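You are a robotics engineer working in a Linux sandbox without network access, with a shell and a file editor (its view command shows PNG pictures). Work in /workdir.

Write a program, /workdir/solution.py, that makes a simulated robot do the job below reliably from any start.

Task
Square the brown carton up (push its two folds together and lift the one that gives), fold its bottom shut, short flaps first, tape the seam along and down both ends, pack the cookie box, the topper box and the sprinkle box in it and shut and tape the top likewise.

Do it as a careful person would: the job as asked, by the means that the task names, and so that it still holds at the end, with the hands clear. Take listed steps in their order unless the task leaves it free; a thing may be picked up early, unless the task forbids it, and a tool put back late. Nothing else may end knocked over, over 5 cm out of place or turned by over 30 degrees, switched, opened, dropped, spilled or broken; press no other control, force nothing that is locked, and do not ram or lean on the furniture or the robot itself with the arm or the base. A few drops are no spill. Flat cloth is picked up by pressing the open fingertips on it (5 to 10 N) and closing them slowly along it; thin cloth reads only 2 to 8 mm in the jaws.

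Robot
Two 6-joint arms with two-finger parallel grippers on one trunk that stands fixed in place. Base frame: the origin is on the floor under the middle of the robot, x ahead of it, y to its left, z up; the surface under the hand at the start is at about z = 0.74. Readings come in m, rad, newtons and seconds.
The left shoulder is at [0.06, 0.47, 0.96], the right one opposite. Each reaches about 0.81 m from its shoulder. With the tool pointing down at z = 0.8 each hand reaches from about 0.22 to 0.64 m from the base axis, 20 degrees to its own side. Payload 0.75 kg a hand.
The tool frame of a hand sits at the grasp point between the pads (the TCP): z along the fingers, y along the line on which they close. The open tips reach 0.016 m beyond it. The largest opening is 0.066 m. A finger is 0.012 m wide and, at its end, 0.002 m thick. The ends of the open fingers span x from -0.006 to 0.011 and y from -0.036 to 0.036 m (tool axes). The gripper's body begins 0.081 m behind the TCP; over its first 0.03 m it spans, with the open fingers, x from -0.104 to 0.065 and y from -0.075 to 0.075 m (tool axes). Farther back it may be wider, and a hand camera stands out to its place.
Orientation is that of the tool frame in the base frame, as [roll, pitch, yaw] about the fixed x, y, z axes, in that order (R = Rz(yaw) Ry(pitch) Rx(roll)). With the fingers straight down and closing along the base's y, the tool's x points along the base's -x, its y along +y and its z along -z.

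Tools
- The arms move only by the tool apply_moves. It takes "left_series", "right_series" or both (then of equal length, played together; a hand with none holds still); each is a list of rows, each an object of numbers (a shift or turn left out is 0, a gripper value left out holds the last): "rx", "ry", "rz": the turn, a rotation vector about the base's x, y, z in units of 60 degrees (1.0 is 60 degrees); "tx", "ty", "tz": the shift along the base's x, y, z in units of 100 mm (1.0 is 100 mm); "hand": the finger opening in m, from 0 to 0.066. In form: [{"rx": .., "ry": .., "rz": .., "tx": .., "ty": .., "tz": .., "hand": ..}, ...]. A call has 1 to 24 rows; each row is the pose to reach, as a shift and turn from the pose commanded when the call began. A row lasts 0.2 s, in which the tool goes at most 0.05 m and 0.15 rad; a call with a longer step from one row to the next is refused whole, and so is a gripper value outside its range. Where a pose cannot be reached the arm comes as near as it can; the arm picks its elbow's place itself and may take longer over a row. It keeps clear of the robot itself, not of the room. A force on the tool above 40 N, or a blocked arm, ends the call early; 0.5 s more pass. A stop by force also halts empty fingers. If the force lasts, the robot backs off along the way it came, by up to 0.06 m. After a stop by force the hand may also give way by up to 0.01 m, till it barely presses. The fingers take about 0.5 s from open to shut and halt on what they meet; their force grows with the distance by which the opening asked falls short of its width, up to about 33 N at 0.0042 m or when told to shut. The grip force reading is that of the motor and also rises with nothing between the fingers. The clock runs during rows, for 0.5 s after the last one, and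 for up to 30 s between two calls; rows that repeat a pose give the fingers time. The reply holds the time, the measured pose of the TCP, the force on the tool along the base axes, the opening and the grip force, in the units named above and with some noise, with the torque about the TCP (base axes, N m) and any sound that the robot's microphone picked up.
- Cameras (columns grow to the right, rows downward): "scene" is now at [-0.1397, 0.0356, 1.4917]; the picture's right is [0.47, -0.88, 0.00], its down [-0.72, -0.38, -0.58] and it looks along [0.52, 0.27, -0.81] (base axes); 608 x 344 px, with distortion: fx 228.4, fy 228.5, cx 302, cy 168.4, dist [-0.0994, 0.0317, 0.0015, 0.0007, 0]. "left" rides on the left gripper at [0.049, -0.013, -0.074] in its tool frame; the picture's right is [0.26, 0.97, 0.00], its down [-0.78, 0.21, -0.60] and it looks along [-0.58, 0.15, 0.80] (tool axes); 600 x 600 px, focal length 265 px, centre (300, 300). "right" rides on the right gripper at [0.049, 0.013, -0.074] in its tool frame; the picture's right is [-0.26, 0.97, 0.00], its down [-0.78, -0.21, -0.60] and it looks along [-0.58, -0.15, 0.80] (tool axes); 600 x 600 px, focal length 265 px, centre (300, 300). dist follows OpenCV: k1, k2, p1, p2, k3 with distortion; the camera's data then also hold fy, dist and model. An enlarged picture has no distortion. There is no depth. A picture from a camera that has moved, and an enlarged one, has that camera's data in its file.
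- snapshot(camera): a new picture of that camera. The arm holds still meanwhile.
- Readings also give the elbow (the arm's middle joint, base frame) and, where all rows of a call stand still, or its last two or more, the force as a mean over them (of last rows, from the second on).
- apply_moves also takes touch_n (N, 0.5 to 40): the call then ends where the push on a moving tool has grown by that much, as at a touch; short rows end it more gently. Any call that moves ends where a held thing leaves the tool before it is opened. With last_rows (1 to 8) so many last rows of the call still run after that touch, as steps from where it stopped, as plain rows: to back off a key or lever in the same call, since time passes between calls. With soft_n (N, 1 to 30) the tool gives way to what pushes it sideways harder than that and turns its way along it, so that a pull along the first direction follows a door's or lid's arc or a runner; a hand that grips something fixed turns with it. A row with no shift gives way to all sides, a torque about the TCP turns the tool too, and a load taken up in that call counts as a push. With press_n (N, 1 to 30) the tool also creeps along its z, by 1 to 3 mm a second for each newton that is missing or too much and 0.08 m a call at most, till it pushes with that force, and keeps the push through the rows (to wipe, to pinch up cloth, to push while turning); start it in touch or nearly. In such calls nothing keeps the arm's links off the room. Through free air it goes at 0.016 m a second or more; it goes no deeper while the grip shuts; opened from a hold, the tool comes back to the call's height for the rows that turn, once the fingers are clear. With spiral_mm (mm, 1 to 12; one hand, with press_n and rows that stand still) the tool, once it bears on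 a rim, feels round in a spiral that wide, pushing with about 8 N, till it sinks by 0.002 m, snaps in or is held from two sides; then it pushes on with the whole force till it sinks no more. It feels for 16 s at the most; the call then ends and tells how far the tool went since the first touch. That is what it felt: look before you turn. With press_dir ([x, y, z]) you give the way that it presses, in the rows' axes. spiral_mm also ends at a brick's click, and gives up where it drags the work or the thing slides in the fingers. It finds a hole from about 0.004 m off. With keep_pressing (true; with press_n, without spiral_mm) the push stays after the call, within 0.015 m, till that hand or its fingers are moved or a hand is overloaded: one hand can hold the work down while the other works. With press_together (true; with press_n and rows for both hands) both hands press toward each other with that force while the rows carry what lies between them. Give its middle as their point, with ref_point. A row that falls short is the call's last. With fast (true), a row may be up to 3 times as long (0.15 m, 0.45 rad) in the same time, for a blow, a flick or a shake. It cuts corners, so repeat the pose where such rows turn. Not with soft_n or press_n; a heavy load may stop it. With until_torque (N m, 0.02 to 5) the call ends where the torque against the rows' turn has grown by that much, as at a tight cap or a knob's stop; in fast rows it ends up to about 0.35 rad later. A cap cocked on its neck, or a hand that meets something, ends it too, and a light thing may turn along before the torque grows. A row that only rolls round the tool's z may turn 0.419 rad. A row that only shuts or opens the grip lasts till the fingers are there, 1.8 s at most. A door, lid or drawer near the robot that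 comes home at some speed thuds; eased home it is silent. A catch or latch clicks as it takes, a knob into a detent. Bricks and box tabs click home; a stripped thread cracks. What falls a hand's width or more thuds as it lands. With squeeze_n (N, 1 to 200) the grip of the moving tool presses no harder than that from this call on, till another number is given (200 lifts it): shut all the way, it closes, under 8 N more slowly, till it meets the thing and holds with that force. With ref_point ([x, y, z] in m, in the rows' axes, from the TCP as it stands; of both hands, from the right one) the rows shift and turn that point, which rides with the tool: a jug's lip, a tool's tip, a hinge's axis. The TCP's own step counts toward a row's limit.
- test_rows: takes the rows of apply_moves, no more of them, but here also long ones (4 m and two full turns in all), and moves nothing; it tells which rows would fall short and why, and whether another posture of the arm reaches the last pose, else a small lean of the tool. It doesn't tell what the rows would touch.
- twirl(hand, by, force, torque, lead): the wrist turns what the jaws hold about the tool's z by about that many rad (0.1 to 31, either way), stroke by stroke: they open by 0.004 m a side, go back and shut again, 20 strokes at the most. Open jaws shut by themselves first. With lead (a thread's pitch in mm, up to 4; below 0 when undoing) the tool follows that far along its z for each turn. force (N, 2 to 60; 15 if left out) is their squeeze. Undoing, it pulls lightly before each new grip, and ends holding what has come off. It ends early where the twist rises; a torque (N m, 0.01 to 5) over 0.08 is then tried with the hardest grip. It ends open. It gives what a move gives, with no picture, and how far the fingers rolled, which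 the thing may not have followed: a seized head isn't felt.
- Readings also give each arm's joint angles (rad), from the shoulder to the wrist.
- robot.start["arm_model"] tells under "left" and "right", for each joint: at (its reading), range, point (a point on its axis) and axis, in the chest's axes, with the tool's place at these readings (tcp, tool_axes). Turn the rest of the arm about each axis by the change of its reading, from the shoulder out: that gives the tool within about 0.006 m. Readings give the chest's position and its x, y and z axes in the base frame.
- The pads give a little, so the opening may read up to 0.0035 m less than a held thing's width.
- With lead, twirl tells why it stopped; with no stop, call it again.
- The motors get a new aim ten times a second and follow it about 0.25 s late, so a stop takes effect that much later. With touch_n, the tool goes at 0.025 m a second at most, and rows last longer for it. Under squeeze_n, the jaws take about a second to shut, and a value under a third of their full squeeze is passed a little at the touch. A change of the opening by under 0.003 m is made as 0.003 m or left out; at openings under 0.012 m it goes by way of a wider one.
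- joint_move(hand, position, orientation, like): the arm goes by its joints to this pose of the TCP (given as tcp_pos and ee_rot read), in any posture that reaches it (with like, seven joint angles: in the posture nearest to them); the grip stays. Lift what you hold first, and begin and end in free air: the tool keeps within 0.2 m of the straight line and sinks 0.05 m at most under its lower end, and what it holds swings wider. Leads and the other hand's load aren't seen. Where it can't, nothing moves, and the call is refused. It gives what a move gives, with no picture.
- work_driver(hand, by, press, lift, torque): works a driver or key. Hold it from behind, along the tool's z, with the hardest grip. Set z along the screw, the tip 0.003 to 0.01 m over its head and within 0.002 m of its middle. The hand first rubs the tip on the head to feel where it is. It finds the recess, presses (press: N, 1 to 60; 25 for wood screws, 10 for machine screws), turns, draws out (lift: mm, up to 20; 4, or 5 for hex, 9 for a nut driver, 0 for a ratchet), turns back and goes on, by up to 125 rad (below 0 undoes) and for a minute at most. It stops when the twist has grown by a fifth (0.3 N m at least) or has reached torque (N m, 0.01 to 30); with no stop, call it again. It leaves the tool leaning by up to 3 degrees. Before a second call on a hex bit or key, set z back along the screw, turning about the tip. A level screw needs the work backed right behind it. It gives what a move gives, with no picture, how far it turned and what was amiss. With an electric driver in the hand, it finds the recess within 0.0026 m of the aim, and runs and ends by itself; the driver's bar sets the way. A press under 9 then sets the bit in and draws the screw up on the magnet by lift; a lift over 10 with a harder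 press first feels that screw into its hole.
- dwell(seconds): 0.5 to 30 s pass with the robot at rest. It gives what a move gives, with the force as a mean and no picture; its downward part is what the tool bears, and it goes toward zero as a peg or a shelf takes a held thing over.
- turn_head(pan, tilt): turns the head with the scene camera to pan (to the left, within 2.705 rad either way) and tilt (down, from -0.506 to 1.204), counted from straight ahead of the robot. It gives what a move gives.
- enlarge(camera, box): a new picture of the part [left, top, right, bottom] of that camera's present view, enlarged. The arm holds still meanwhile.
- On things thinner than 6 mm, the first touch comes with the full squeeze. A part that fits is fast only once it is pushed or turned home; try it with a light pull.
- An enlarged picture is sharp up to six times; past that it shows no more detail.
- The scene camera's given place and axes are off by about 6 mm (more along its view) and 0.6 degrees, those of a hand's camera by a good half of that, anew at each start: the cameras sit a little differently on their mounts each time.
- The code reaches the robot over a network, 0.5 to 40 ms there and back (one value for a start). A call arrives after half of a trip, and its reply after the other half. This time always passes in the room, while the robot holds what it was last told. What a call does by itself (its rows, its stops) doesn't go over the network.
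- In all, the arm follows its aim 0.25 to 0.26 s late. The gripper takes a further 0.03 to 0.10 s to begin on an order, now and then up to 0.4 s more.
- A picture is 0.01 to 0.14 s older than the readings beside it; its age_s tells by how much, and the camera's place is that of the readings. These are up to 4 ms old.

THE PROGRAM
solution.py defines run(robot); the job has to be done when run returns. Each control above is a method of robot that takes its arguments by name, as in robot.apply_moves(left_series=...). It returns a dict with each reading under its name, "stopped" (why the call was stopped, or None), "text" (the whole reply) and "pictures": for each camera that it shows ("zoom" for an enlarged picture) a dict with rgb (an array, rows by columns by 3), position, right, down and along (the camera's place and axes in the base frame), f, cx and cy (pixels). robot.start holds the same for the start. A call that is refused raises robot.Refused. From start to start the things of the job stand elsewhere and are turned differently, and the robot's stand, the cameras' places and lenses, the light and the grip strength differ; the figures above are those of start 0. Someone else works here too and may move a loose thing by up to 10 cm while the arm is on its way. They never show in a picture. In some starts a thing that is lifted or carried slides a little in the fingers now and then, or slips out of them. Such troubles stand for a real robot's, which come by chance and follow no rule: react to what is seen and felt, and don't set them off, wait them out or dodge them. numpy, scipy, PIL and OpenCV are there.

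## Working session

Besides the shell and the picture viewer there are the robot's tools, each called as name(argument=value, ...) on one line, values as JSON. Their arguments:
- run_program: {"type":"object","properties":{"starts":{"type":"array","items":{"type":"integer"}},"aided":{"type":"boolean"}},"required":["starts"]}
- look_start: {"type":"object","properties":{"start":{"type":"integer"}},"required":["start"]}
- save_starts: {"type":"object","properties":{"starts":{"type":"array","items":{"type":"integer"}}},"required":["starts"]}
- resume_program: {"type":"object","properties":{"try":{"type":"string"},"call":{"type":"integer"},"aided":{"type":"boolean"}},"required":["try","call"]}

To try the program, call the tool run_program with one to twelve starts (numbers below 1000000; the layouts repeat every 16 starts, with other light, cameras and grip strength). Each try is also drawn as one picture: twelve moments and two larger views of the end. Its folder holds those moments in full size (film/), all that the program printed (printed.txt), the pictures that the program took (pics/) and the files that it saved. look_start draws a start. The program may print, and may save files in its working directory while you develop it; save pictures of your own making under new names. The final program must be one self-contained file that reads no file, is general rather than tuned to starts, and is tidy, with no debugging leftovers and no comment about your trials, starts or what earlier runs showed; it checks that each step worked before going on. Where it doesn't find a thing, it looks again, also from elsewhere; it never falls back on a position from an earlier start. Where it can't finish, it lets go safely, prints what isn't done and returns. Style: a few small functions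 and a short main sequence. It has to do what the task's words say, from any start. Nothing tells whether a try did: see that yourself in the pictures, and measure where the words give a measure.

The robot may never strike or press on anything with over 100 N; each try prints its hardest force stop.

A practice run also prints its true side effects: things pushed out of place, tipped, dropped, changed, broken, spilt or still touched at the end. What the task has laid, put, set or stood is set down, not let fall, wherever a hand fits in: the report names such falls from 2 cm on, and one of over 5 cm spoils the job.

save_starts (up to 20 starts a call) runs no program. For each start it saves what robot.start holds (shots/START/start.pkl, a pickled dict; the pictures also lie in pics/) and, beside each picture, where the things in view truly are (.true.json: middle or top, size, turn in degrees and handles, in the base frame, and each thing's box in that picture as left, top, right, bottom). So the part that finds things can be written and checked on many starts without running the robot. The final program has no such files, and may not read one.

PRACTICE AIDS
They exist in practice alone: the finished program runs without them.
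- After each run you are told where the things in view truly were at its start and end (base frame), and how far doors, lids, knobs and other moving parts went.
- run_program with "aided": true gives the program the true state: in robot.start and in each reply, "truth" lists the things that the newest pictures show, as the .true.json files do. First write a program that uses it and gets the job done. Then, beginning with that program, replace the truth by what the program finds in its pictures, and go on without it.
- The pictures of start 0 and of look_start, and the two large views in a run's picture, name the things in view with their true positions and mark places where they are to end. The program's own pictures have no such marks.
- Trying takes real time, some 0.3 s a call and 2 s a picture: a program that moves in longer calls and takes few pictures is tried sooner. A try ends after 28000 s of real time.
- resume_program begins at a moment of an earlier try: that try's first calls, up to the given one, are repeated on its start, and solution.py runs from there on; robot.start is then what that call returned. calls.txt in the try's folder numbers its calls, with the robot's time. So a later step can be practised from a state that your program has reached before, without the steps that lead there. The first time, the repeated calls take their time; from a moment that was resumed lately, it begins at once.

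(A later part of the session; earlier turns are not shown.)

```bash
cd /workdir; cat src/e_tape.py src/g_main.py
```

```text
# ---------------------------------------------------------------- taping

def holding_gun(point, yaw, pitch, roll=90, push=0 * Z, weight=GUN_WEIGHT):
    """The way of the right hand that puts the gun's roller on a point."""
    G = rot(Z, yaw) @ rot(Y, pitch) @ rot(X, roll)
    reach = G @ (ROLLER - GUN_GRIP.p)
    load = wrench(push, reach) + wrench(weight * Z, G @ (GUN_MIDDLE - GUN_GRIP.p))
    return Way(point - reach, G @ GUN_GRIP.R, None, load)


def high_enough(way):
    """Whether the gripper and the wrist stay off the table and the robot's base, and the shoulder within its range."""
    body, wrist = way.p + way.R @ vec(-0.104, 0, -0.1), way.p - WRIST * way.R[:, 2]
    return (body[2] > np.interp(body[0], (0.115, 0.13, 0.142, 0.15), (0.94, 0.915, 0.885, TABLE + 0.12))
            and wrist[2] > np.interp(wrist[0], (0.15, 0.19, 0.21, 0.23), (0.882, 0.866, 0.842, 0.8))
            and inverse('right', way.p, way.R)[1][1] < 1.18)


def roller_at(way):
    return way.p + way.R @ GUN_GRIP.R.T @ (ROLLER - GUN_GRIP.p)


def rearing(gun):
    """Ways that stand the lying gun up on its nose, so that its weight does not twist it in the fingers."""
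    ways = []
    for pitch, roll, share in ((0, 7, 0), (12, 15, 0.15), (24, 35, 0.5), (32, 65, 1)):
        yaw = gun.yaw + share * wrap(-15 - gun.yaw)
        axle = rot(Z, yaw) @ rot(Y, pitch) @ rot(X, roll) @ Z
        rise = ROLLER_RADIUS * np.hypot(*axle[:2]) - 0.002 - GUN_HEIGHT
        ways.append(holding_gun(gun.at(*ROLLER + rise * Z) + GUN_HEIGHT * axle, yaw, pitch, roll, weight=1.5 * (pitch > 0)))
    return ways


def hanging(carton, lean):
    """The gun in the air beside the carton, on its way there and back."""
    return holding_gun(vec(*carton.at(0.13, -0.17)[:2], carton.c[2] + 0.11), carton.yaw, 90 - lean)


def push_gun_over(b, gun):
    """Tip the gun from its edge to the left, where it lands on its proper side, or to the right if there is no room."""
    side = 1 if clearance(gun.at(ROLL[0], 0.11)[:2], obstacles(b, 'gun')) > 0.01 else -1
    points = [gun.at(ROLL[0], side * y, z) for y, z in ((-0.05, 0.16), (-0.05, 0.06), (0.04, 0.06), (0.03, 0.18))]
    b.go('right', *[tip(point, reaching('right', point), 0) for point in points], speed=0.1)


def lay_gun_home(b, gun):
    """Lift the gun by the end of its handle, held so loosely that it hangs; turn it, and lay it down in its place."""
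    def laying(ahead, height, lean):
        return Way(b.gun_home.at(*HANDLE_END + vec(ahead, 0, height)), b.gun_home.R @ rot(Y, -lean) @ DOWN)

    end = handle_end(gun)
    twist = np.clip(wrap(gun.yaw + 180 * gun.lie - heading(end - SHOULDER['right'])), -170, 170)
    grasp = Way(end, reaching('right', end) @ rot(Z, -twist))
    above = within_reach('right', Way(end + 0.3 * Z, outward('right', end)))
    b.go('right', above, moved(grasp, 0.1 * Z, 0.055))
    b.go('right', grasp, speed=0.08)
    b.grip('right', 0, 12)
    note(b, 'end gripped')
    if b.arm['right'].gap() > 0.015:
        b.go('right', above._replace(R=above.R @ rot(Z, -twist)), above, laying(0.2, 0.3, 30), speed=0.12)
        note(b, 'hung')
    if b.arm['right'].gap() > 0.015:
        b.go('right', *[laying(0.2 - 0.278 * sin(a), 0.278 * cos(a) + 0.025 * sin(a) - GUN_HEIGHT, 30 - a / 2) for a in (0, 15, 30, 46)],
             laying(0, 0, 0), speed=0.08, touching=True)
        note(b, 'laid')
        b.at['gun'] = b.gun_home
    b.grip('right', 0.05)
    b.lift(0.12, 'right')


def handle_end(gun):
    return gun.at(*HANDLE_END * (1, 1 - 2 * gun.lie, 1))


def tidy_gun(b):
    """See that the gun lies on its side in its place; bring it there if it has fallen or was moved."""
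    for _ in range(6):
        gun = find(b, 'gun')
        hub = gun.at(ROLL[0], 0, 0.025)
        if gun.lie == ON_ITS_SIDE and gun.near(b.gun_home, 0.045, 20):
            return gun
        if gun.lie == ON_ITS_EDGE:
            push_gun_over(b, gun)
        elif radius('right', handle_end(gun)) < np.clip(radius('right', hub), 0.58, 0.7):
            lay_gun_home(b, gun)
        else:
            drag(b, {'right': np.linspace(hub, hub + 0.14 * unit((b.gun_home.c - hub) * (1, 1, 0)), 4)}, 5)
        b.park('right')
    raise Trouble('the gun does not come to lie in its place')


def fetch_gun(b, carton):
    for _ in range(4):
        ways = rearing(tidy_gun(b))
        b.grip('right', 0.05)
        b.jump('right', moved(ways[0], 0.12 * Z), wrist_up=True)
        b.go('right', moved(ways[0], 0.06 * Z))
        if close_look(b, 'right', 'gun'):
            b.go('right', ways[0], speed=0.08)
            b.go('right', ways[0]._replace(gap=0), hold=3, touching=True)
            note(b, 'gun gripped')
            if 0.017 < b.arm['right'].gap() < 0.031:
                b.put_down = lambda: (b.lift(0.1, 'right'), return_gun(b, carton)), 'right'
                b.go('right', *ways[1:], speed=0.12, touching=True)
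                note(b, 'reared')
                b.go('right', ways[-1]._replace(p=ways[-1].p + 0.08 * Z), hanging(carton, 10))
                return
            b.grip('right', 0.05)
        b.lift(0.08, 'right')
        b.park('right')
    raise Trouble('the handle of the gun does not come between the fingers')


def return_gun(b, carton):
    ways = rearing(b.gun_home)[::-1]
    b.go('right', hanging(carton, 30), *[ways[0]._replace(p=ways[0].p + up * Z) for up in (0.1, 0.03)])
    b.put_down = None
    b.go('right', *ways, speed=0.08, touching=True)
    b.grip('right', 0.05)
    b.lift(0.12, 'right')
    b.park('right')


class Roller:
    """Steers the gun's roller in the plane of the seam, by stops (x, z, lean of the gun)."""

    def __init__(self, b):
        self.b, self.stop, self.askew = b, None, 0
        self.shift, self.aside = np.zeros(3), 0         # the aim less the true place; how far it leads sideways
        self.go((OUTSIDE - 0.02, ABOVE + 0.05, 0), speed=0.15)

    def go(self, *stops, push=0 * Z, speed=0.1):
        ways, carton = [], self.b.at['carton']
        for stop in np.array(stops, float):
            last = stop if self.stop is None else self.stop
            for x, z, lean in np.linspace(last, stop, 2 + int(abs(stop[2] - last[2]) / 12))[1:]:
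                point = carton.at(*vec(x, self.aside, z) + self.shift)
                raised = [holding_gun(point, carton.yaw + self.askew, 90 - lean + max(0, k - 7), 90 - min(k, 7), carton.R @ push)
                          for k in range(max(1, int(lean) - 55))]       # where it is too low: first canted, then steeper
                ways.append(next(filter(high_enough, raised), raised[-1]))
            self.stop = stop
        self.b.braced('right', *ways, share=0.55, speed=speed)

    def lag(self):
        arm = self.b.arm['right']
        return (roller_at(arm.want) - roller_at(arm.pose())) @ self.b.at['carton'].R

    def settle(self, push, least=-1.0):
        """Move the aim to where the roller is along the push, so that only the push bears on it. Tells how far."""
        ahead = max(least, -self.lag() @ unit(push))
        self.shift += ahead * unit(push)
        return ahead

    def feel(self, push, gap):
        """Creep along the push till the carton answers it, which should be after the gap. The arm is slow to start."""
        self.shift -= gap * unit(push)
        self.stop[:2] += gap * unit(push)[::2]
        for step in range(16):
            self.shift += 0.003 * unit(push)
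            self.go(self.stop, push=push, speed=0.05)
            if self.settle(push, -1 if step > 1 else 0) < -0.0005:
                return
        raise Trouble('the roller does not meet the carton')

    def sight(self):
        """Learn by sight where the roller truly is, at the height of its stop. Tells its turn off the seam."""
        now, (x, z, _) = self.b.arm['right'].pose(), self.stop
        found, G = find_roller(self.b, self.b.at['carton'].at(x, self.aside, z), now.R @ GUN_GRIP.R.T)
        note(self.b, 'sighted', self)
        self.shift[:2], self.aside = ((roller_at(now) - found) @ self.b.at['carton'].R)[:2], 0
        return np.degrees(G[:, 2] @ self.b.at['carton'].R[:, 0])

    def touch_top(self, x, y, lean):
        """Learn where the roller truly is: its height by touching the flaps, the rest by sight."""
        self.aside = y
        self.go((x, ABOVE + 0.02, lean))
        self.feel(-2.5 * Z, 0.02)
        self.sight()
        self.go((x, ABOVE + 0.015, lean))

    def bear(self, stop, push):
        """Go to a stop under a push, and tell how far the roller sank along it. Count the tape that was heard coming off."""
        self.go(stop, push=push, speed=0.04)
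        self.b.rips += 'rip' in self.b.heard
        note(self.b, 'bear', self)
        self.aside = np.clip(self.lag()[1], -0.008, 0.008)
        return self.settle(push)

    def press(self, stop, push):
        """Bear on the carton with the push, till the roller sinks no farther."""
        if not any(self.bear(stop, push) < 0.005 for _ in range(4)):
            raise Trouble('the roller finds nothing to bear on')

    def roll(self, *stops, push):
        if any(abs(self.bear(stop, push)) > 0.02 or np.linalg.norm(self.lag()) > 0.025 for stop in stops):
            raise Trouble('the roller does not run along the carton')


OUTSIDE, ABOVE, LEG = END + ROLLER_RADIUS, LID + ROLLER_RADIUS, 0.002      # the roller's x at a wall, its z on top and lowest
FAR_LEAN, NEAR_LEAN, FAR_PUSH, TOP_PUSH, NEAR_PUSH = -52, 86, -7.5 * X, -8 * Z, 6.5 * X


def tape_far_end(roller):
    """Roll up the far wall and on over its edge."""
    rips = roller.b.rips
    roller.touch_top(0.085, -0.045, -35)
    roller.go((OUTSIDE + 0.02, ABOVE + 0.015, -40), (OUTSIDE + 0.02, LEG, FAR_LEAN))
    roller.feel(-3 * X, 0.02)
    roller.press((OUTSIDE, LEG, FAR_LEAN), FAR_PUSH)
    roller.roll((OUTSIDE, 0.03, FAR_LEAN), push=FAR_PUSH)
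    roller.go((OUTSIDE - 0.006, ABOVE + 0.04, FAR_LEAN + 3), push=FAR_PUSH, speed=0.03)
    note(roller.b, 'far top', roller)
    roller.go((END - 0.012, ABOVE + 0.045, FAR_LEAN + 10))
    roller.b.rips = rips        # only tape on the seam holds the flaps


def tape_along(roller):
    """Roll along the seam towards the robot; the left hand lets go once enough tape was heard coming off."""
    b = roller.b
    for _ in range(3):
        roller.touch_top(0.085, 0, 0)
        roller.press((0.085, ABOVE, 0), TOP_PUSH)
        roller.go((END + 0.006, ABOVE, 0), push=TOP_PUSH, speed=0.03)
        note(b, 'far edge', roller)
        roller.go((END + 0.006, ABOVE + 0.015, 0), (0.09, ABOVE + 0.015, 0), (0.09, ABOVE + 0.003, 0))
        roller.press((0.09, ABOVE, 0), TOP_PUSH)
        roller.roll(*[(x, ABOVE, 0) for x in (0.06, 0.03, -0.003)], push=TOP_PUSH)
        if b.rips >= 3:
            break
        roller.go((0, ABOVE + 0.02, 0))
    else:
        raise Trouble('the tape does not stick')
    release(b, b.at['carton'])
    roller.roll(*[(x, ABOVE, 8) for x in (-0.03, -0.06, -0.09)], push=TOP_PUSH)
    roller.go((-0.09, ABOVE, 8), (-END - 0.012, ABOVE, 8), push=1.35 * TOP_PUSH, speed=0.03)
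    note(b, 'near top', roller)
    roller.go((-END - 0.012, ABOVE + 0.02, 8), (-END, ABOVE + 0.02, 40))


def steady(carton, up=0.0, push=0 * Z):
    """The left fingertips on the far half of the taped flaps, clear of the gun at the near wall."""
    point = carton.at(0.02, 0.045, LID + up)
    return tip(point, rot(Z, heading(point - SHOULDER['left']) - 32) @ rot(Y, -55) @ DOWN, 0, push)


def tape_near_end(roller):
    """Press the tape on, rung by rung up to the near edge, and roll it down the wall."""
    b, carton = roller.b, roller.b.at['carton']
    middle, *rungs = (vec(-OUTSIDE, z, NEAR_LEAN) for z in (0.036, 0.046, 0.056, 0.066))
    release(b, carton)
    roller.askew, roller.shift[2] = 4, 0        # the push twists the gun to the right in the fingers
    roller.go((-0.09, ABOVE + 0.018, NEAR_LEAN))
    roller.askew += np.clip(4 - roller.sight(), -5, 3)
    roller.shift[1] += 0.006
    roller.go((-OUTSIDE - 0.014, ABOVE + 0.018, NEAR_LEAN), middle - 0.014 * X)
    b.go('left', steady(carton, 0.06), steady(carton, 0.015))
    b.go('left', steady(carton, 0, -13 * Z), speed=0.06, touching=True)
    roller.feel(3 * X, 0.014)
    roller.press(middle, NEAR_PUSH)
    for rung in rungs:
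        roller.go(roller.stop - 0.008 * X, rung - 0.008 * X, rung - 0.003 * X)
        roller.go(rung, push=NEAR_PUSH, speed=0.04)
        note(b, 'near edge', roller)
        if roller.lag()[0] < -0.005:
            break
    roller.go(roller.stop - 0.01 * X, middle - 0.01 * X, middle - 0.003 * X)
    roller.press(middle, NEAR_PUSH)
    roller.roll((-OUTSIDE, LEG + 0.002, NEAR_LEAN), push=NEAR_PUSH)
    cut_tape(roller)


def cut_tape(roller):
    """Tip the blade towards the near wall, and push it on till the tape is heard to part."""
    roller.go((-OUTSIDE - 0.012, LEG + 0.003, 70), (-OUTSIDE - 0.025, LEG + 0.008, 32))
    for x in np.arange(-OUTSIDE - 0.012, -OUTSIDE + 0.025, 0.006):
        roller.go((x, LEG + 0.008, 32), push=3 * X, speed=0.05)
        note(roller.b, 'cut', roller)
        if 'snap' in roller.b.heard or roller.lag()[0] > 0.012:
            break
    roller.go((-OUTSIDE - 0.035, LEG + 0.008, 32), (-OUTSIDE - 0.035, ABOVE + 0.05, 32))


TAPING = {'far end': tape_far_end, 'seam': tape_along, 'near end': tape_near_end}


def bare_parts(b, state):
    """Look at the seam and at both ends, and name the parts that lack tape."""
    carton = find_carton(b, state).spot
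    above = scene_view(b, carton.c + 0.03 * Z, 0.13)
    b.go('right', within_reach('right', Way(carton.at(0.19, -0.105, LID + 0.04), rot(Z, carton.yaw + 125) @ DOWN, OPEN)))
    behind = hand_view(b, 'right')
    b.park('right')
    legs, seam = np.linspace(0.016, 0.037, 4)[:, None] * Z, np.linspace(-0.103, 0.103, 24)[:, None] * X
    lanes = ((behind, legs + END * X), (above, seam + LID * Z), (above, legs - END * X))
    return [part for part, (view, lane) in zip(TAPING, lanes) if not shows_tape(view, carton, lane)]


def tape_parts(b, carton):
    if b.bare != ['near end']:
        hold_shut(b, carton)
    fetch_gun(b, carton)
    roller = Roller(b)
    while b.bare:
        TAPING[b.bare[0]](roller)
        del b.bare[0]
    return_gun(b, carton)


def seal(b, state):
    """Tape the seam and both ends, look whether the tape is on, and go over what is still bare."""
    for _ in range(4):
        if b.bare:
            tape_parts(b, find_carton(b, state).spot)
        release(b, b.at['carton'])
        b.lift(0.08, 'left')
        b.park('left')
        b.bare = bare_parts(b, state)
        if not b.bare:
            return
    print('Not done: the tape does not look whole on the', ' and the '.join(b.bare))


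# ---------------------------------------------------------------- the job

def let_go(b):
    """Put down what is still carried, open the fingers and take the hands away, but for one that holds the flaps shut."""
    if b.put_down and any(b.arm[hand].gap() > 0.001 for hand in b.put_down[1:]):
        b.put_down[0]()
    b.put_down = None
    hands = ['right'] if b.holding else list(SIDE)
    for hand in hands:
        if b.arm[hand].gap() > 0.001:
            b.grip(hand, min(OPEN, b.arm[hand].gap() + 0.014))
    for height, hand in product((0.05, 0.2), hands):
        b.lift(np.clip(1.0 - b.arm[hand].want.p[2], 0, height), hand)
    b.park(*hands)


def attempt(b, step, *arguments):
    """Try a step till it works, and tell whether it did."""
    for b.tries in range(5):
        try:
            if b.tries:
                let_go(b)
            step(b, *arguments)
            return True
        except (Trouble, b.robot.Refused) as trouble:
            print('Trouble:', trouble)
            note(b, 'trouble')
    return False


JOB = (
    ('find the things', survey),
    ('square the carton up', open_carton),
    ('stand it bottom up', turn_carton, stand_on_flaps, 'tube', 'open'),
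    ('fold the short bottom flaps', tuck_bottom_flaps),
    ('fold the long bottom flaps', shut_bottom),
    ('tape the bottom', seal, 'bottom shut'),
    ('put the gun down', tidy_gun),
    ('lay the carton on its end', turn_carton, lay_on_end, 'bottom shut', 'on end'),
    ('stand it on its bottom', turn_carton, stand_on_bottom, 'on end', 'upright'),
    ('spread the long top flaps', splay_long_flaps),
    *[(f'pack the {name}', pack, name) for name in BOXES],
    ('fold the top flaps', shut_top),
    ('slide the carton out', slide_shut),
    ('tape the top', seal, 'top shut'),
    ('put the gun back', tidy_gun),
)


def run(robot):
    b = Bench(robot)
    for number, (_, *step) in enumerate(JOB):
        if not attempt(b, *step):
            b.holding = False
            attempt(b, let_go)
            print('Not done:', '; '.join(what for what, *_ in JOB[number:]))
            return
    print('The carton is packed and taped.')
```

```bash
cd /workdir; cat src/f_top.py; cat dev/build.py; cat dev/wrap.py
```

```text
# ---------------------------------------------------------------- turning over and packing

def lay_on_end(b, carton):
    """Lift the carton between two fingertips near one end, so that it swings round, and lower it on the other end."""
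    def finger(hand, along, height, angle, squeeze=0.0, gap=0.0):
        side = SIDE[hand]
        R = rot(X, side * 12) @ rot(Y, angle + 180 * (side < 0)) @ rot(X, -side * 90)
        point = carton.at(along, side * (HALF_WIDTH + 0.002 + gap), TABLE + height - carton.c[2])
        return tip(point, carton.R @ R @ DOWN, 0, carton.R @ vec(0, -side * squeeze, 0))

    def play(*stops, **how):
        b.both(lambda hand: [finger(hand, *stop) for stop in stops], **how)

    for hand in SIDE:
        b.jump(hand, finger(hand, -0.06, 0.19, 0, gap=0.06), wrist_up=hand == 'right')
    play((-0.06, 0.12, 0, 0, 0.03))
    play((-0.06, 0.12, 0), (-0.06, 0.12, 0, 11), speed=0.05, touching=True)
    note(b, 'squeezed')
    play((-0.04, 0.19, 25, 11), (0.0, 0.25, 55, 11), speed=0.1, touching=True)
    note(b, 'lifted')
    play((0.03, 0.25, 100, 11), speed=0.1, touching=True)
    note(b, 'rolled')
    play((0.04, 0.2, 92, 11), (0.04, 0.173, 90, 11), (0.04, 0.165, 90, 5), speed=0.06, touching=True)
    note(b, 'lowered')
    play((0.04, 0.165, 90, 0, 0.03), (0.04, 0.27, 70, 0, 0.09))
    b.park()
    b.at['carton'] = Spot(vec(*carton.at(0.04, 0)[:2], ON_END), carton.yaw)


def stand_on_bottom(b, carton):
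    """Take the carton, which lies on its end, by a long flap and stand it on its taped bottom."""
    goal = packing_place(b)
    swing = ((0.1, ON_END + 0.02, 5), (0.5, ON_END + 0.035, 35), (0.9, ON_END, 65), (1, ON_BOTTOM + 0.02, 90))
    tip_up(b, carton, {'right': vec(-0.105, -HALF_WIDTH, 0)}, swing, goal)
    b.at['carton'] = goal


def splay_long_flaps(b):
    """Bend both long flaps outwards, so that a hand gets down into the carton. The left one is pinched, which steadies it."""
    sight = bring(b, packing_place(b), 0.025 + 0.02 * b.tries, 7 + 5 * b.tries, 'upright')
    carton, start = sight.spot, sight.flaps[0] if sight.flaps[0] < -12 else 0

    def finger(angle, rho=0.055, off=-0.007, effort=0.0):
        return tip(on_flap(carton, -Y, angle, rho, off), leaning(carton, -Y, 10 - angle / 8) @ rot(Z, 90), 0,
                   effort * crease_push(carton, -Y, angle, rho))

    def pinched(angle):
        return pinching(carton, Y, min(start, angle * 0.85), push=crease_push(carton, Y, angle, 0.058))

    pinch(b, 'left', pinched(0))
    b.go('right', Way(finger(0, 0.13, 0.05).p, carton.R @ DOWN, 0), finger(0, 0.105, -0.02))
    b.go('right', finger(0, 0.055, -0.02), speed=0.1)
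    note(b, 'inside')
    angles = (0, -10, -20, -35, -50, -65, -80, -95)
    b.move({'left': [pinched(angle) for angle in angles], 'right': [finger(angle, effort=1) for angle in angles]},
           speed=0.07, hold=15, touching=True)
    note(b, 'splayed')
    b.move({'left': [pinching(carton, Y, angle) for angle in (-65, -50)], 'right': [finger(-65), finger(-45, 0.06, -0.02)]},
           speed=0.1, touching=True)
    unpinch(b, 'left')
    b.go('right', finger(-35, 0.13, -0.02))
    b.lift(0.08, 'left')
    b.park()
    b.splay = 45
    if max(find_carton(b, 'upright').flaps) > -28:
        raise Trouble('a long flap does not stay out')


# For each box: its place along the carton, what it stands on, and how the hand leans to keep off the near flap.
FLOOR = -0.042
SLOTS = {'cookie box': (-0.048, 0, 15), 'topper box': (0.02, 0, 0), 'sprinkle box': (-0.042, 0.038, 12)}
GRIP_DEPTH = 0.003


def straddle(b, hand, middle):
    """Lower the open fingers on both sides of a box; if one meets its top, try again a little to the side."""
    _, across, along = middle.R.T
    for aside in (0, 0.006, -0.006, 0.012, -0.012):
        grasp = moved(middle, aside * across)
        b.go(hand, moved(grasp, -0.03 * along))
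        b.go(hand, moved(grasp, -0.011 * along), speed=0.05, touching=True)
        note(b, 'astride')
        if b.arm[hand].lag()[2] > -0.005:
            b.go(hand, grasp, speed=0.05, touching=True)
            return grasp
        b.go(hand, moved(grasp, -0.03 * along), touching=True)
    raise Trouble('a finger meets the top of the box')


def pick_up(b, name):
    def grasping(box):
        R = reaching(hand, box.c) @ rot(Z, -wrap(box.yaw - heading(box.c - SHOULDER[hand]), 180))
        return Way(box.c + Z * (BOXES[name][2] / 2 - GRIP_DEPTH), R, OPEN)

    hand = nearer_hand(b.at[name].c)
    b.go(hand, *[moved(grasping(b.at[name]), up * Z) for up in (0.13, 0.05)])
    if not (box := close_look(b, hand, name)):
        raise Trouble(f'the {name} is no longer where it was')
    grasp = straddle(b, hand, grasping(box))
    b.grip(hand, 0, 15)
    note(b, 'gripped')
    if abs(b.arm[hand].gap() - BOXES[name][1] + 0.001) > 0.005:
        raise Trouble(f'the {name} is not between the fingers')
    b.put_down = lambda: (b.lift(0.1, hand), b.go(hand, *[moved(grasp, up * Z, 0) for up in (0.2, 0.02, 0.001)], touching=True)), hand
    b.go(hand, moved(b.arm[hand].want, 0.06 * Z), Way(box.c + 0.21 * Z - 0.08 * unit(box.c - SHOULDER[hand]) * vec(1, 1, 0),
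                                                      outward(hand, box.c)))
    return hand


def over_carton(b, hand, x, y, z, lean=0, gap=None):
    carton = b.at['carton']
    return Way(carton.at(x, SIDE[hand] * y, z), carton.R @ rot(Y, lean) @ rot(Z, -90 * SIDE[hand]) @ DOWN, gap)


def put_in(b, hand, name):
    (along, base, lean), (_, width, height) = SLOTS[name], BOXES[name]

    def over(x, y, bottom, lean=0):
        way = over_carton(b, hand, x, y, bottom + height / 2, lean)
        return moved(way, -way.R[:, 2] * (height / 2 - GRIP_DEPTH))

    b.go(hand, over(0, 0.2, 0.125), over(0, 0.08, 0.125), over(0, 0.012, 0.075))
    note(b, 'over')
    rest = FLOOR + base + width / 2 * sin(lean)
    b.go(hand, over(along / 3, 0, 0.06), over(along / 2, 0, rest + 0.035, lean / 2), over(along, 0, rest + 0.012, lean), speed=0.1)
    b.put_down = None
    b.go(hand, over(along, 0, rest - 0.001, lean), speed=0.04, touching=True)
    note(b, 'set down')
    b.grip(hand, min(OPEN, width + 0.012))
    b.go(hand, over(along + 0.03 * sin(lean), 0, rest + 0.03, lean), speed=0.12)


def is_packed(b, hand, name):
    """Look into the carton with a hand that is in it or parked."""
    if b.arm[hand].want.p[2] > 1:
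        b.go(hand, over_carton(b, hand, 0, 0.09, 0.16, gap=OPEN))
    b.go(hand, over_carton(b, hand, 0, 0.02, 0.11), speed=0.12)
    packed = seen_inside(b, hand, name)
    b.go(hand, over_carton(b, hand, 0, 0.09, 0.16))
    b.park(hand)
    return packed


def pack(b, name):
    bring(b, packing_place(b), 0.05 + 0.01 * b.tries, 14 + 3 * b.tries, 'upright')
    if not (b.tries and is_packed(b, 'left', name)):
        find(b, name)
        make_room(b, [name], [(b.at['carton'], PACKING_ROOM - 0.015)], PICKING_REACH + 0.035)
        hand = pick_up(b, name)
        put_in(b, hand, name)
        if not is_packed(b, hand, name):
            raise Trouble(f'the {name} is not seen in the carton')
    del b.at[name]


def shut_top(b):
    """Fold the short flaps; the far one is bent far in so that it stays, the near one is held till a long flap covers it."""
    carton = bring(b, packing_place(b), 0.035 + 0.01 * b.tries, 8 + 3 * b.tries, 'upright', 'half shut').spot

    def finger(hand, angle, rho, lean, off=0.008, effort=0.0):
        out = -SIDE[hand] * X
        sideways = np.interp(angle, (20, 80), (40, 25)) if hand == 'right' else -25
        R = carton.R @ rot(Y, -SIDE[hand] * lean) @ rot(X, sideways) @ DOWN
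        return tip(on_flap(carton, out, angle, rho, off, 0.025), R, 0, effort * crease_push(carton, out, angle, rho))

    b.both(lambda hand: [finger(hand, 0, 0.105, 2, 0.03), finger(hand, 0, 0.05, 10, 0.026)])
    b.both(lambda hand: [finger(hand, angle, 0.05, 12, 0.008 - angle / 25000, 1) for angle in (0, 10, 20, 35, 50, 65, 80, 95)],
           speed=0.07, touching=True)
    note(b, 'short shut')
    b.go('left', b.arm['left'].want._replace(load=wrench(-8 * Z, 0 * Z)), touching=True)
    b.braced('right', finger('right', 115, 0.043, 8, 0.005, 1), finger('right', 138, 0.038, 5, 0.007, 1),
             finger('right', 160, 0.034, 4, 0.008, 1.3), speed=0.06)
    b.call('dwell', seconds=8)
    note(b, 'far tucked')
    b.expect_near(0.025, 'a short flap does not go down')
    b.braced('right', finger('right', 130, 0.035, 5), finger('right', 90, 0.045, 5, 0.02), finger('right', 90, 0.05, 0, 0.09))
    note(b, 'far free')
    fold_long_flap(b, carton, 'right', HOLD_AT + 0.04, -60)
    b.go('left', moved(b.arm['left'].want, 0.02 * Z), moved(b.arm['left'].want, carton.R @ vec(0, 0.04, 0.1)))
    fold_long_flap(b, carton, 'left', HOLD_AT, -60)
    take_over(b, carton)


def taping_place(b):
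    """Where the gun gets down both ends of the carton although it stands low: as far right as the lying gun allows."""
    floor = grid(np.linspace(-END, END, 9), np.linspace(-HALF_WIDTH, HALF_WIDTH, 7), 0)
    for y in np.arange(-0.05, 0.03, 0.005):
        spot = Spot(vec(0.501, y, ON_BOTTOM), np.interp(y, (-0.05, 0), (-49, -43)))
        if clearance((spot.c + floor @ spot.R.T)[..., :2], gun_zones(b.gun_home)).min() > 0.015:
            break
    return spot


def slide_shut(b):
    """Slide the carton, its flaps held shut, to where it is taped."""
    goal = taping_place(b)
    for _ in range(4):
        carton = find_carton(b, 'top shut').spot
        if carton.near(goal, 0.009, 3):
            return
        hold_shut(b, carton)
        held = {'left': b.arm['left'].want, 'right': on_long_flap(carton, 'right', 0.07, push=-8 * Z)}

        def sliding(hand, share, effort=0.45):
            way, spot = held[hand], carton.toward(goal, share)
            local = (way.p - carton.c) @ carton.R
            pull = effort * (2 - way.load[2]) * unit(goal.at(*local) - way.p)
            return Way(spot.at(*local), spot.R @ carton.R.T @ way.R, way.gap, way.load + wrench(pull, 0 * Z))

        b.go('right', moved(held['right'], carton.R @ vec(0, -0.04, 0.08)), moved(held['right'], 0.015 * Z))
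        b.go('right', held['right'], speed=0.06, touching=True)
        b.both(lambda hand: [sliding(hand, share) for share in (0, 0.25, 0.5, 0.75, 1)] + [sliding(hand, 1, 0)],
               speed=0.06, touching=True)
        note(b, 'slid')
        b.go('right', moved(b.arm['right'].want, 0.015 * Z), moved(b.arm['right'].want, goal.R @ vec(0, -0.04, 0.08)))
        b.park('right')
    raise Trouble('the carton does not slide to where it is taped')
"""writes the final self-contained file"""
import glob,re,sys,ast
src=''.join(open(f).read() for f in sorted(glob.glob('/workdir/src/*.py')))
out=[l for l in src.split('\n') if not re.match(r'\s*(note|seen)\(',l)]
s='\n'.join(out)
s=re.sub(r'JOINT_RANGE = .*\n.*\n','',s)
ast.parse(s)
open(sys.argv[1] if len(sys.argv)>1 else '/workdir/solution.py','w').write(s); print(len(s.split('\n')),'lines')
"""dev wrapper: builds the program from src/, with truth stubs, checkpoints and logs"""
import os,re,glob,pickle,time,types,sys,json,traceback
import numpy as np
np.set_printoptions(precision=3,suppress=True,linewidth=170)
def build(parts):
    m=types.ModuleType('main'); sys.modules['main']=m
    src=''.join(open(f).read() for f in sorted(glob.glob('/workdir/src/*.py')) if os.path.basename(f)[0] in parts)
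    open('main_used.py','w').write(src); exec(compile(src,'main_used.py','exec'),m.__dict__); return m
def startno(): return int(re.search(r'start(\d+)',os.getcwd()).group(1))
G=types.SimpleNamespace(L={},pic='zoom',n=0,truth={},t0=time.time(),last=None,k=0,cam=None)
def T(): return G.truth
def hook(m):
    orig=m.Bench.call
    def call(b,tool,**k):
        class R:
            def __getattr__(s,name):
                def f(**kk):
                    r=getattr(real,name)(**kk); G.n+=1; G.last=r if 'clock' in r else G.last
                    if 'truth' in r:
                        G.now={t['name'].replace('brown carton','c'):t for t in r['truth']}; G.truth.update(G.now)
                    odd={a:v for a,v in r.items() if not a.startswith(('left_','right_','chest','head')) and a not in('truth','pictures','stopped','text','clock') and 'allow a turn' not in a and 'stop' not in a}
                    if odd.get('heard') in('rip',): odd.pop('heard')
                    if (odd or r['stopped']) and name not in('enlarge','snapshot'): print('  !!',G.n,str(r['stopped'])[:120],str(odd)[:260])
                    if name in('enlarge','snapshot'):
                        G.pic,pic=list(r['pictures'].items())[0]
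                        pickle.dump(dict(pic=pic,truth=G.now if 'truth' in r else {},tag=G.tag,read={a:v for a,v in G.last.items() if a.startswith(('left_','right_'))},args=kk,mount={k:v.copy() for k,v in b.mount.items()},off={h:a.offset.copy() for h,a in b.arm.items()},at={n:(x.c,x.yaw) for n,x in b.at.items()}),open(f'see/{G.n:03d}_{G.tag}_{G.pic[0]}.pkl','wb'))
                    return r
                return f
        real=b.robot; b.robot=R()
        try: return orig(b,tool,**k)
        finally: b.robot=real
    lead=m.Arm.lead
    def lead2(a,way,q=None):
        r=lead(a,way,q); q=a.q; w=np.linalg.norm(way.p-m.WRIST*way.R[:,2]-m.SHOULDER[a.hand]); ey=.47-.3059*np.sin(q[1]+.1974)*np.sin(q[0])
        bad='elbow %.3f'%ey if a.hand=='left' and ey>.53 else 'wrist %.3f'%w if w>.585 else 'limit %s'%q if min((q-m.JOINT_RANGE[:,0]).min(),(m.JOINT_RANGE[:,1]-q).min())<.02 else 'sing %s'%q if abs(q[4])<.2 else None
        if bad and G.warn!=(G.n,a.hand): G.warn=G.n,a.hand; print('  ??',G.n+1,a.hand,bad,way.p)
        return r
    m.Arm.lead=lead2; G.warn=0
    m.Bench.call=call; G.tag='x'; G.now={}
    m.note=lambda b,tag,*a: note(m,b,tag,*a); m.seen=lambda b,*a: seen(m,b,*a)
def cframe():
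    """centre and axes (right->left wall, front->back, bottom->top)"""
    from scipy.spatial.transform import Rotation as Rot
    A=np.array; mm=[];t=[]; N=G.now; th=90
    for k in('left','right','back'):
        if f'c {k} wall' in N: th=N[f'c {k} wall']['now']; th=180-th if k=='back' else th
    d=A([-np.cos(np.radians(th)),np.sin(np.radians(th)),0])
    W={'front':-.0765*d,'back':.0765*d,'left':A([.1115,0,0]),'right':A([-.1115,0,0])}
    for k,p in W.items():
        for e,s in(('bottom',-1),('top',1)):
            f=N.get(f'c {k} {e} flap')
            if f: mm.append(p+A([0,0,s*(.048 if k in('front','back') else .0445)])); t.append(f['pivot'])
        f=N.get(f'c {k} wall')
        if f: mm.append(p); t.append(f['centre'])
    if len(t)<3: return None
    mm=A(mm);t=A(t); r,e=Rot.align_vectors(t-t.mean(0),mm-mm.mean(0))
    return t.mean(0)-r.apply(mm.mean(0)),r.as_matrix(),th
def true_gun(m,b):
    from scipy.spatial.transform import Rotation as Rot
    t=G.truth['red tape gun']; R=b.arm['right'].pose().R; c=np.array(t['centre']); v=c-t['handles'][0]
    return c,Rot.align_vectors([m.unit(v),-R[:,1]],[m.unit(m.vec(.0934,.017,0)),m.Y],weights=[1,1])[0].as_matrix()
def note(m,b,tag,extra=''):
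    o=f'[{G.n} {G.last["clock"]:.0f}s] {tag}:'
    o+=' '+' '.join(sorted(k[2].upper()*(k[2:6]=='back')+k[2]*(k[2:6]!='back')+k.split()[2][0]+'%.0f'%t['now'] for k,t in G.now.items() if 'now' in t and abs(t['now'])>.7))
    f=cframe()
    if f: o+=f' c={np.round(f[0]*1000).astype(int)} y{(m.heading(f[1][:,1])+45)%180-135:.0f} t{np.degrees(np.arccos(min(1,abs(f[1][2,2])))):.0f}'
    for h,a in b.arm.items():
        if abs(a.want.p[1])<.399 or a.want.p[2]<1.03: o+=f' {h[0]}{np.round(a.lag()*1000).astype(int)}w{a.gap()*1000:.0f}'
    if tag in('astride','gripped'):
        for n in m.BOXES:
            for h,a in b.arm.items():
                if n in G.now and np.linalg.norm(a.pose().p-G.now[n]['centre'])<.05: o+=f" {n[:3]}{np.round((G.now[n]['centre']-a.pose().p)@a.pose().R*1000,1)}"
    if tag in('over','set down','upright','far free') and f:
        k=true_carton(m,b.at['carton'])
        for n in m.BOXES:
            if n in G.now: p=(np.array(G.now[n]['centre'])-k.c)@k.R*1000; o+=f' {n[:3]}{np.round(p).astype(int)}' if abs(p[1])<80 else ''
    if hasattr(extra,'stop') and 'red tape gun' not in G.truth: r=extra; extra=''; o=f'[{G.n}] {tag} {np.round(r.stop*(1000,1000,1)).astype(int)} lag{np.round(r.lag()*1000).astype(int)} sh{np.round(r.shift*1000).astype(int)} {b.heard[:9]}'
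    if hasattr(extra,'stop'):
        r=extra; c,G_=true_gun(m,b); f=cframe(); r.carton=b.at['carton']; k=true_carton(m,r.carton); p=(c+G_@m.ROLLER-k.c)@k.R*1000; a=b.arm['right']; tq=np.dot(a.reading['right_wrist_torque'],k.R[:,1])
        o=f'[{G.n}] {tag} {np.round(r.stop*(1000,1000,1)).astype(int)} true{np.round(p).astype(int)} cant{np.round(np.degrees(G_[:,2]@k.R)[[0,2]]).astype(int)} lag{np.round(r.lag()*1000).astype(int)} sh{np.round(r.shift*1000).astype(int)}{r.aside*1000:+.0f} Tq{tq:.2f} w{a.gap()*1000:.1f} c{np.round((k.c-r.carton.c)*1000).astype(int)}{k.yaw-r.carton.yaw:.0f} {b.heard[:9]} g{np.round((np.array(G.truth['red tape gun']['handles'][0])-a.pose().p)@a.pose().R*1000).astype(int)}'; extra=''
    print(re.sub(r'\[ +','[',re.sub(' +',' ',o)),extra)
def true_carton(m,old):
    f=cframe()
    if f is None: return old
    return m.Spot(f[0],old.yaw+m.wrap(m.heading(f[1][:,0])-old.yaw,180))
def zoom(m,b,P,half,tag):
    G.tag=tag
    if G.cam is None: G.cam=b.call('snapshot',camera='scene')['pictures']['scene']
    c=G.cam; d=P-c['position']; z=d@c['along']; x,y=d@c['right']/z,d@c['down']/z; r2=x*x+y*y; g=1+c['dist'][0]*r2+c['dist'][1]*r2*r2
    u,v=c['cx']+c['f']*x*g,c['cy']+c['f']*y*g; h=half*c['f']/z; H,W=c['rgb'].shape[:2]; w=h*W/H
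    return b.call('enlarge',camera='scene',box=[int(max(0,u-w)),int(max(0,v-h)),int(min(W,u+w)),int(min(H,v+h))])
def wrist(m,b,h,tag): G.tag=tag; return b.call('snapshot',camera=h)
def true_flat(m):
    i=G.truth['c inside']; a=i['yaw']; c=m.vec(*i['top'])+m.rot(m.Z,a+90)@m.vec(.0415,-.075,0); return m.Spot(m.vec(c[0],c[1],.74),a+90)
def seen(m,b,name,v,q):
    I=lambda x:str(np.round(np.array(x)*1000).astype(int)); t=G.truth; o=None
    if name=='calibration': o='cam%s%s L%s R%s miss%s'%(np.degrees(v[:3]).round(1),I(v[3:6]),np.degrees(v[6:11]).round(1),np.degrees(v[12:17]).round(1),I([np.linalg.norm(x) for x in q]))
    elif name=='tip': o=I(v)
    elif name=='roll': o='%.1f q%.2f'%(v,q)
    elif name=='tape': o=str(np.round(v*100).astype(int))
    elif name=='inside': o='%.3f'%v
    elif name=='roller':
        o='%s %.0f %.0f q%.2f'%(I(v[:2]),v[2],v[3],q)
        if 'red tape gun' in t: c,G_=true_gun(m,b); o='err%s '%I((np.append(v[:2],0)-c-G_@m.ROLLER)[:2]@b.at['carton'].R[:2,:2])+o[o.index(']')+1:]
    elif name=='carton':
        f=cframe(); o='%s %s %.0f skew%.0f fl%.0f,%.0f q%.2f'%(v.state,I(v.spot.c[:2]),v.spot.yaw,v.skew,*v.flaps,q)
        if f: o+=' err%s%.1f'%(I((v.spot.c-f[0])[:2]),m.wrap(v.spot.yaw-m.heading(f[1][:,0] if v.state!='on end' else f[1][:,1]),90))
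    else:
        o='%s%.0f%s q%.2f'%(I(v[:2]),v[2],['','B','E'][v[3]],q)
        if t:
            k=true_flat(m) if name=='flat' else t['red tape gun' if name=='gun' else name]; k=k if name=='flat' else m.Spot(k['centre'],k['yaw'])
            e=m.vec(*v[:2])-k.c[:2]; a=m.wrap(v[2]-k.yaw,360 if name=='gun' else 180); o+=' err%s%.1f'%(I(e@k.R[:2,:2]),a)
            old=G.L.get(name); G.L[name]=k
            if old and old.near(k,.002,1) and G.pic=='zoom' and np.linalg.norm(e)<.01 and abs(a)<5 and q>.75: return
    print(re.sub(r'\[ +','[',re.sub(' +',' ',f'  see[{G.n}] {name[:6]}{"" if G.pic=="zoom" else "@"+G.pic} {o}')))
    if name=='carton' and G.now: note(m,b,v.state)
def play(robot,m,steps,stop=None):
    os.makedirs('st',exist_ok=True); os.makedirs('see',exist_ok=True); out=sys.stdout; sys.stdout=open('log.txt','w',buffering=1)
    b=m.Bench(robot); G.last=robot.start; first=0
    G.now={t['name'].replace('brown carton','c'):t for t in robot.start.get('truth',[])}; G.truth.update(G.now)
    key=lambda r:(round(r['clock'],1),tuple(np.round(r['left_tcp_pos'],2)),tuple(np.round(r['right_tcp_pos'],2)))
    if robot.start['clock']>0:
        best=None
        for f in sorted(glob.glob(f'/workdir/runs/*_start{startno()}/st/*.ck')):
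            if os.getcwd() in f: continue
            d=pickle.load(open(f,'rb'))
            e=abs(d['key'][0]-robot.start['clock'])+20*np.abs(np.subtract(d['key'][1:],key(robot.start)[1:])).sum()
            if best is None or e<=best[0]: best=e,f,d
        e,f,d=best; print('resumed',f[14:],'%.2f'%e)
        b.__dict__.update(d['b']); G.n=d['n']; G.truth={**d['truth'],**G.now}; G.cam=d['cam']
        for a in b.arm.values(): a.reading=robot.start
        first=[s[0] for s in steps].index(d['next']) if d['next'] in [s[0] for s in steps] else 0
    def save(name):
        st={k:v for k,v in b.__dict__.items() if k not in('robot','put_down')}
        for a in b.arm.values(): a.reading={k:v for k,v in a.reading.items() if k not in('pictures','truth','text')}
        r=st.get('r')
        if r: r.b=None
        pickle.dump(dict(b=st,n=G.n,truth=G.truth,cam=G.cam,next=name,key=key(G.last)),open(f'st/{G.n:03d}_{name}.ck','wb'))
    for name,f in steps[first:]:
        save(name); G.tag=name
        if name==stop: print('stop before',name,'call',G.n); break
        print(f'== {name} call {G.n} t={G.last["clock"]:.0f} rt={time.time()-G.t0:.0f}')
        try: f(b)
        except Exception as e:
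            print('FAILED',name,repr(e)[:200],[f'{x.name}:{x.lineno}' for x in traceback.extract_tb(e.__traceback__)][1:5]); note(m,b,'fail')
            try: G.tag='fail'; m.scene_view(b,m.vec(.4,.03,.82),.22)
            except Exception: pass
            break
    sys.stdout=out; L=open('log.txt').read().splitlines(); print('\n'.join([l[:110] for l in L if l.startswith(('FAIL','stop b','Trouble','Not done'))][-6:]),'rt',int(time.time()-G.t0))
    return b
```

```bash
cd /workdir; tail -40 runs/073_start61/log.txt | cut -c1-220; ls runs/073_start61/see | tail -40; ls runs/073_start61 runs/073_start61/film; cat dev/sv.py; cat dev/vt.py; cat /tmp/q2.py
```

```text
 see[459] gun@scene [609 -259]141E q0.62 err[6 3]1.2
 see[459] gun@scene [609 -261]141E q0.62 err[5 5]1.0
 see[464] gun@scene [714 -282]102B q0.66 err[-89 -46]-38.0
 see[464] gun@scene [714 -282]102B q0.66 err[-89 -46]-38.0
Trouble: the gun is nowhere to be seen
[464 870s] trouble: Bt85 Bw88 ft88 lt91 lw92 rt90 rw92 c=[501 -13 790] y-43 t0 l[0 -1 -4]w60 
 see[468] carton top shut [503 -14] -43 skew-0 fl-0,-0 q0.94 err[2 -1]0.2
[468 876s] top shut: Bt85 Bw88 ft88 lb90 lt91 lw92 rt90 rw92 c=[501 -13 790] y-43 t0 l[0 -1 -4]w60 
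 see[470] gun [609 -258]141E q0.61 err[7 3]1.3
 see[470] gun [609 -258]141E q0.61 err[6 3]1.3
 see[471] gun [714 -286]103B q0.66 err[-92 -44]-37.3
 see[471] gun [608 -258]141E q0.63 err[8 3]1.2
 see[472] gun@right [600 -242]133E q0.61 err[24 -4]-6.8
 see[472] gun@right [601 -238]138E q0.62 err[25 -7]-2.4
 see[473] gun@left [607 -233]142 q0.00 err[24 -14]2.4
 see[473] gun@left [580 -12]116E q0.04 err[187 -167]-23.6
 see[478] gun@scene [608 -259]141E q0.62 err[6 4]1.3
 see[478] gun@scene [608 -257]142E q0.62 err[8 3]1.7
 see[483] gun@scene [716 -280]102B q0.66 err[-90 -49]-38.5
 see[483] gun@scene [717 -282]101B q0.66 err[-92 -49]-39.4
Trouble: the gun is nowhere to be seen
[483 910s] trouble: Bt82 Bw89 fb90 ft86 lt91 lw91 rt90 rw91 c=[501 -13 790] y-43 t0 l[0 -2 -6]w60 
 see[487] carton top shut [504 -14] -43 skew-0 fl0,-0 q0.94 err[3 -1]0.5
[487 916s] top shut: Bt82 Bw89 fb90 ft86 lb90 lt91 lw91 rt90 rw91 c=[501 -13 790] y-43 t0 l[0 -2 -6]w60 
 see[489] gun [609 -258]142E q0.61 err[7 3]1.7
 see[489] gun [609 -259]141E q0.61 err[6 3]1.4
 see[490] gun [716 -282]104B q0.65 err[-90 -47]-36.0
 see[490] gun [608 -257]142E q0.63 err[8 3]1.7
 see[491] gun@right [602 -237]138E q0.62 err[25 -9]-2.4
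 see[491] gun@right [602 -237]138E q0.62 err[25 -9]-2.4
 see[492] gun@left [638 -218]126 q0.00 err[11 -46]-14.1
 see[492] gun@left [553 -10]80E q0.03 err[209 -151]-60.0
 see[497] gun@scene [716 -285]103B q0.63 err[-92 -45]-36.5
 see[497] gun@scene [609 -259]141E q0.63 err[7 4]1.1
 see[502] gun@scene [715 -282]102B q0.66 err[-90 -47]-38.0
 see[502] gun@scene [714 -279]102B q0.66 err[-87 -49]-37.5
Trouble: the gun is nowhere to be seen
[502 948s] trouble: Bt81 Bw89 fb90 ft85 lb90 lt91 lw91 rt90 rw91 c=[501 -13 790] y-43 t0 l[0 -2 -6]w60 
FAILED tape2 Trouble('gave up') ['g:13']
[508 961s] fail: ft51 rt88 rw91 c=[501 -12 790] y-43 t0 
437_tape2_s.pkl
438_tape2_z.pkl
440_tape2_s.pkl
442_tape2_s.pkl
443_tape2_z.pkl
445_tape2_s.pkl
449_tape2_z.pkl
451_tape2_z.pkl
452_tape2_z.pkl
453_tape2_r.pkl
454_tape2_l.pkl
456_tape2_s.pkl
457_tape2_z.pkl
459_tape2_s.pkl
461_tape2_s.pkl
462_tape2_z.pkl
464_tape2_s.pkl
468_tape2_z.pkl
470_tape2_z.pkl
471_tape2_z.pkl
472_tape2_r.pkl
473_tape2_l.pkl
475_tape2_s.pkl
476_tape2_z.pkl
478_tape2_s.pkl
480_tape2_s.pkl
481_tape2_z.pkl
483_tape2_s.pkl
487_tape2_z.pkl
489_tape2_z.pkl
490_tape2_z.pkl
491_tape2_r.pkl
492_tape2_l.pkl
494_tape2_s.pkl
495_tape2_z.pkl
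497_tape2_s.pkl
499_tape2_s.pkl
500_tape2_z.pkl
502_tape2_s.pkl
509_fail_z.pkl
runs/073_start61:
calls.txt
film
film.png
log.txt
main_used.py
pics
printed.txt
see
solution.py
st

runs/073_start61/film:
00_0s.png
01_47s.png
02_93s.png
03_166s.png
04_260s.png
05_406s.png
06_666s.png
07_822s.png
08_861s.png
09_901s.png
10_939s.png
11_961s.png
import sys,glob,pickle,cv2,numpy as np
from PIL import Image
# sv cols scale gamma pattern... : montage of see/*.pkl pictures
cols,s,g=int(sys.argv[1]),float(sys.argv[2]),float(sys.argv[3]); ims=[]
for p in sys.argv[4:]:
    r,k=p.split(':')
    for f in sorted(glob.glob(f'/workdir/runs/{r}/see/{k}*.pkl')):
        im=pickle.load(open(f,'rb'))['pic']['rgb']; im=((im/255.)**g*255).astype('uint8'); im=cv2.resize(im,(int(608*s),int(608*s*im.shape[0]/im.shape[1])),interpolation=cv2.INTER_AREA)
        cv2.putText(im,f.split('/')[-3][-7:]+' '+f.split('/')[-1][:-4],(2,12),0,.4,(0,0,255)); ims.append(im)
H=max(i.shape[0] for i in ims); ims=[np.pad(i,((0,H-i.shape[0]),(0,0),(0,0))) for i in ims]
while len(ims)%cols: ims.append(ims[0]*0)
Image.fromarray(np.vstack([np.hstack(ims[i:i+cols]) for i in range(0,len(ims),cols)])).save('/workdir/v/a.png')
import sys,glob,pickle,time,os; sys.path.insert(0,'/workdir/dev')
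import numpy as np,cv2,wrap
from PIL import Image
os.chdir('/workdir/v'); m=wrap.build('abcdef'); os.chdir('/workdir')
PAL=np.array([(255,255,255),(150,110,70),(255,150,0),(255,0,0),(0,0,255),(0,200,0),(40,40,40)],'uint8')
def load(f):
    d=pickle.load(open(f,'rb')); wrap.G.now=d['truth']; return d
def overlay(im,v,parts,col=(0,255,255)):
    for c,k in parts: cv2.polylines(im,[cv2.convexHull((v.pixels(c)*16).round().astype(np.int32))],True,col,1,cv2.LINE_AA,4)
    return im
def montage(ims,cols,s=1):
    ims=[cv2.resize(i,(int(608*s),int(608*s*i.shape[0]/i.shape[1])),interpolation=cv2.INTER_AREA) for i in ims]
    H=max(i.shape[0] for i in ims); ims=[np.pad(i,((0,H-i.shape[0]),(0,0),(0,0))) for i in ims]
    while len(ims)%cols: ims.append(ims[0]*0)
    Image.fromarray(np.vstack([np.hstack(ims[i:i+cols]) for i in range(0,len(ims),cols)])).save('/workdir/v/a.png')
import sys,re; sys.path.insert(0,'/workdir/dev')
from vt import *
from multiprocessing import Pool
def hv(d):
    a=m.Arm('right',d['read']); a.offset=d['off']['right']; read,true=a.as_read(),a.pose(); R=true.R@read.R.T; p=d['pic']
    return m.View({**p,'position':true.p+R@(p['position']-read.p),**{k:R@p[k] for k in('right','down','along')}},d['mount']['right'])
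def refit(view,carton):
    parts=m.carton_parts(m.TABLE-carton.c[2],m.LID,0)+m.carton_parts(m.LID,m.LID,0)
    (x,y,z,yaw),q=view.fit(lambda x,y,z,yaw:m.placed(parts,m.vec(x,y,z),m.rot(m.Z,yaw)),[(*carton.c,carton.yaw)],(.005,.005,.005,2),edges=3,held_back=(15,15,30,30))
    return m.Spot(m.vec(x,y,z),yaw),q
def job(f):
    d=load(f); v=hv(d); c=m.Spot(*d['at']['carton']); k,q=refit(v,c); im=d['pic']['rgb'].copy(); out=[]
    m.seen=lambda b,n,val,q:out.append(np.round(val*100).astype(int))
    lane=np.linspace(.016,.037,4)[:,None]*m.Z+m.END*m.X
    m.shows_tape(v,c,lane); m.shows_tape(v,k,lane)
    for z in (.016,.037):
        for y in (-.06,-.038,-.016,.016,.038,.06): cv2.circle(im,tuple(map(int,v.pixels(k.at(m.END,y,z))[0])),2,(0,255,255),-1)
    return f'{f[5:16]} {f.split("/")[-1][:9]} {out[0]} -> {out[1]} {np.round((k.c-c.c)@c.R*1000).astype(int)} {k.yaw-c.yaw:.1f} q{q:.2f}',im[200:500,250:550],abs(out[0].min()-out[1].min())
fs=[]
for r in sorted(glob.glob('runs/07[13]_*')):
    ns=sorted({int(re.search(r'see\[(\d+)',l)[1]) for l in open(r+'/log.txt') if 'tape@' in l})
    fs+=[glob.glob(f'{r}/see/{n-1:03d}_*.pkl')[0] for n in ns]
t=time.time(); R=Pool(2).map(job,fs); print((time.time()-t)/len(fs)*2)
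for o,_,_ in R: print(re.sub(' +',' ',o))
R.sort(key=lambda r:-r[2]); montage([r[1] for r in R[:24:2]+R[24::7]][:18],6,.4)
```

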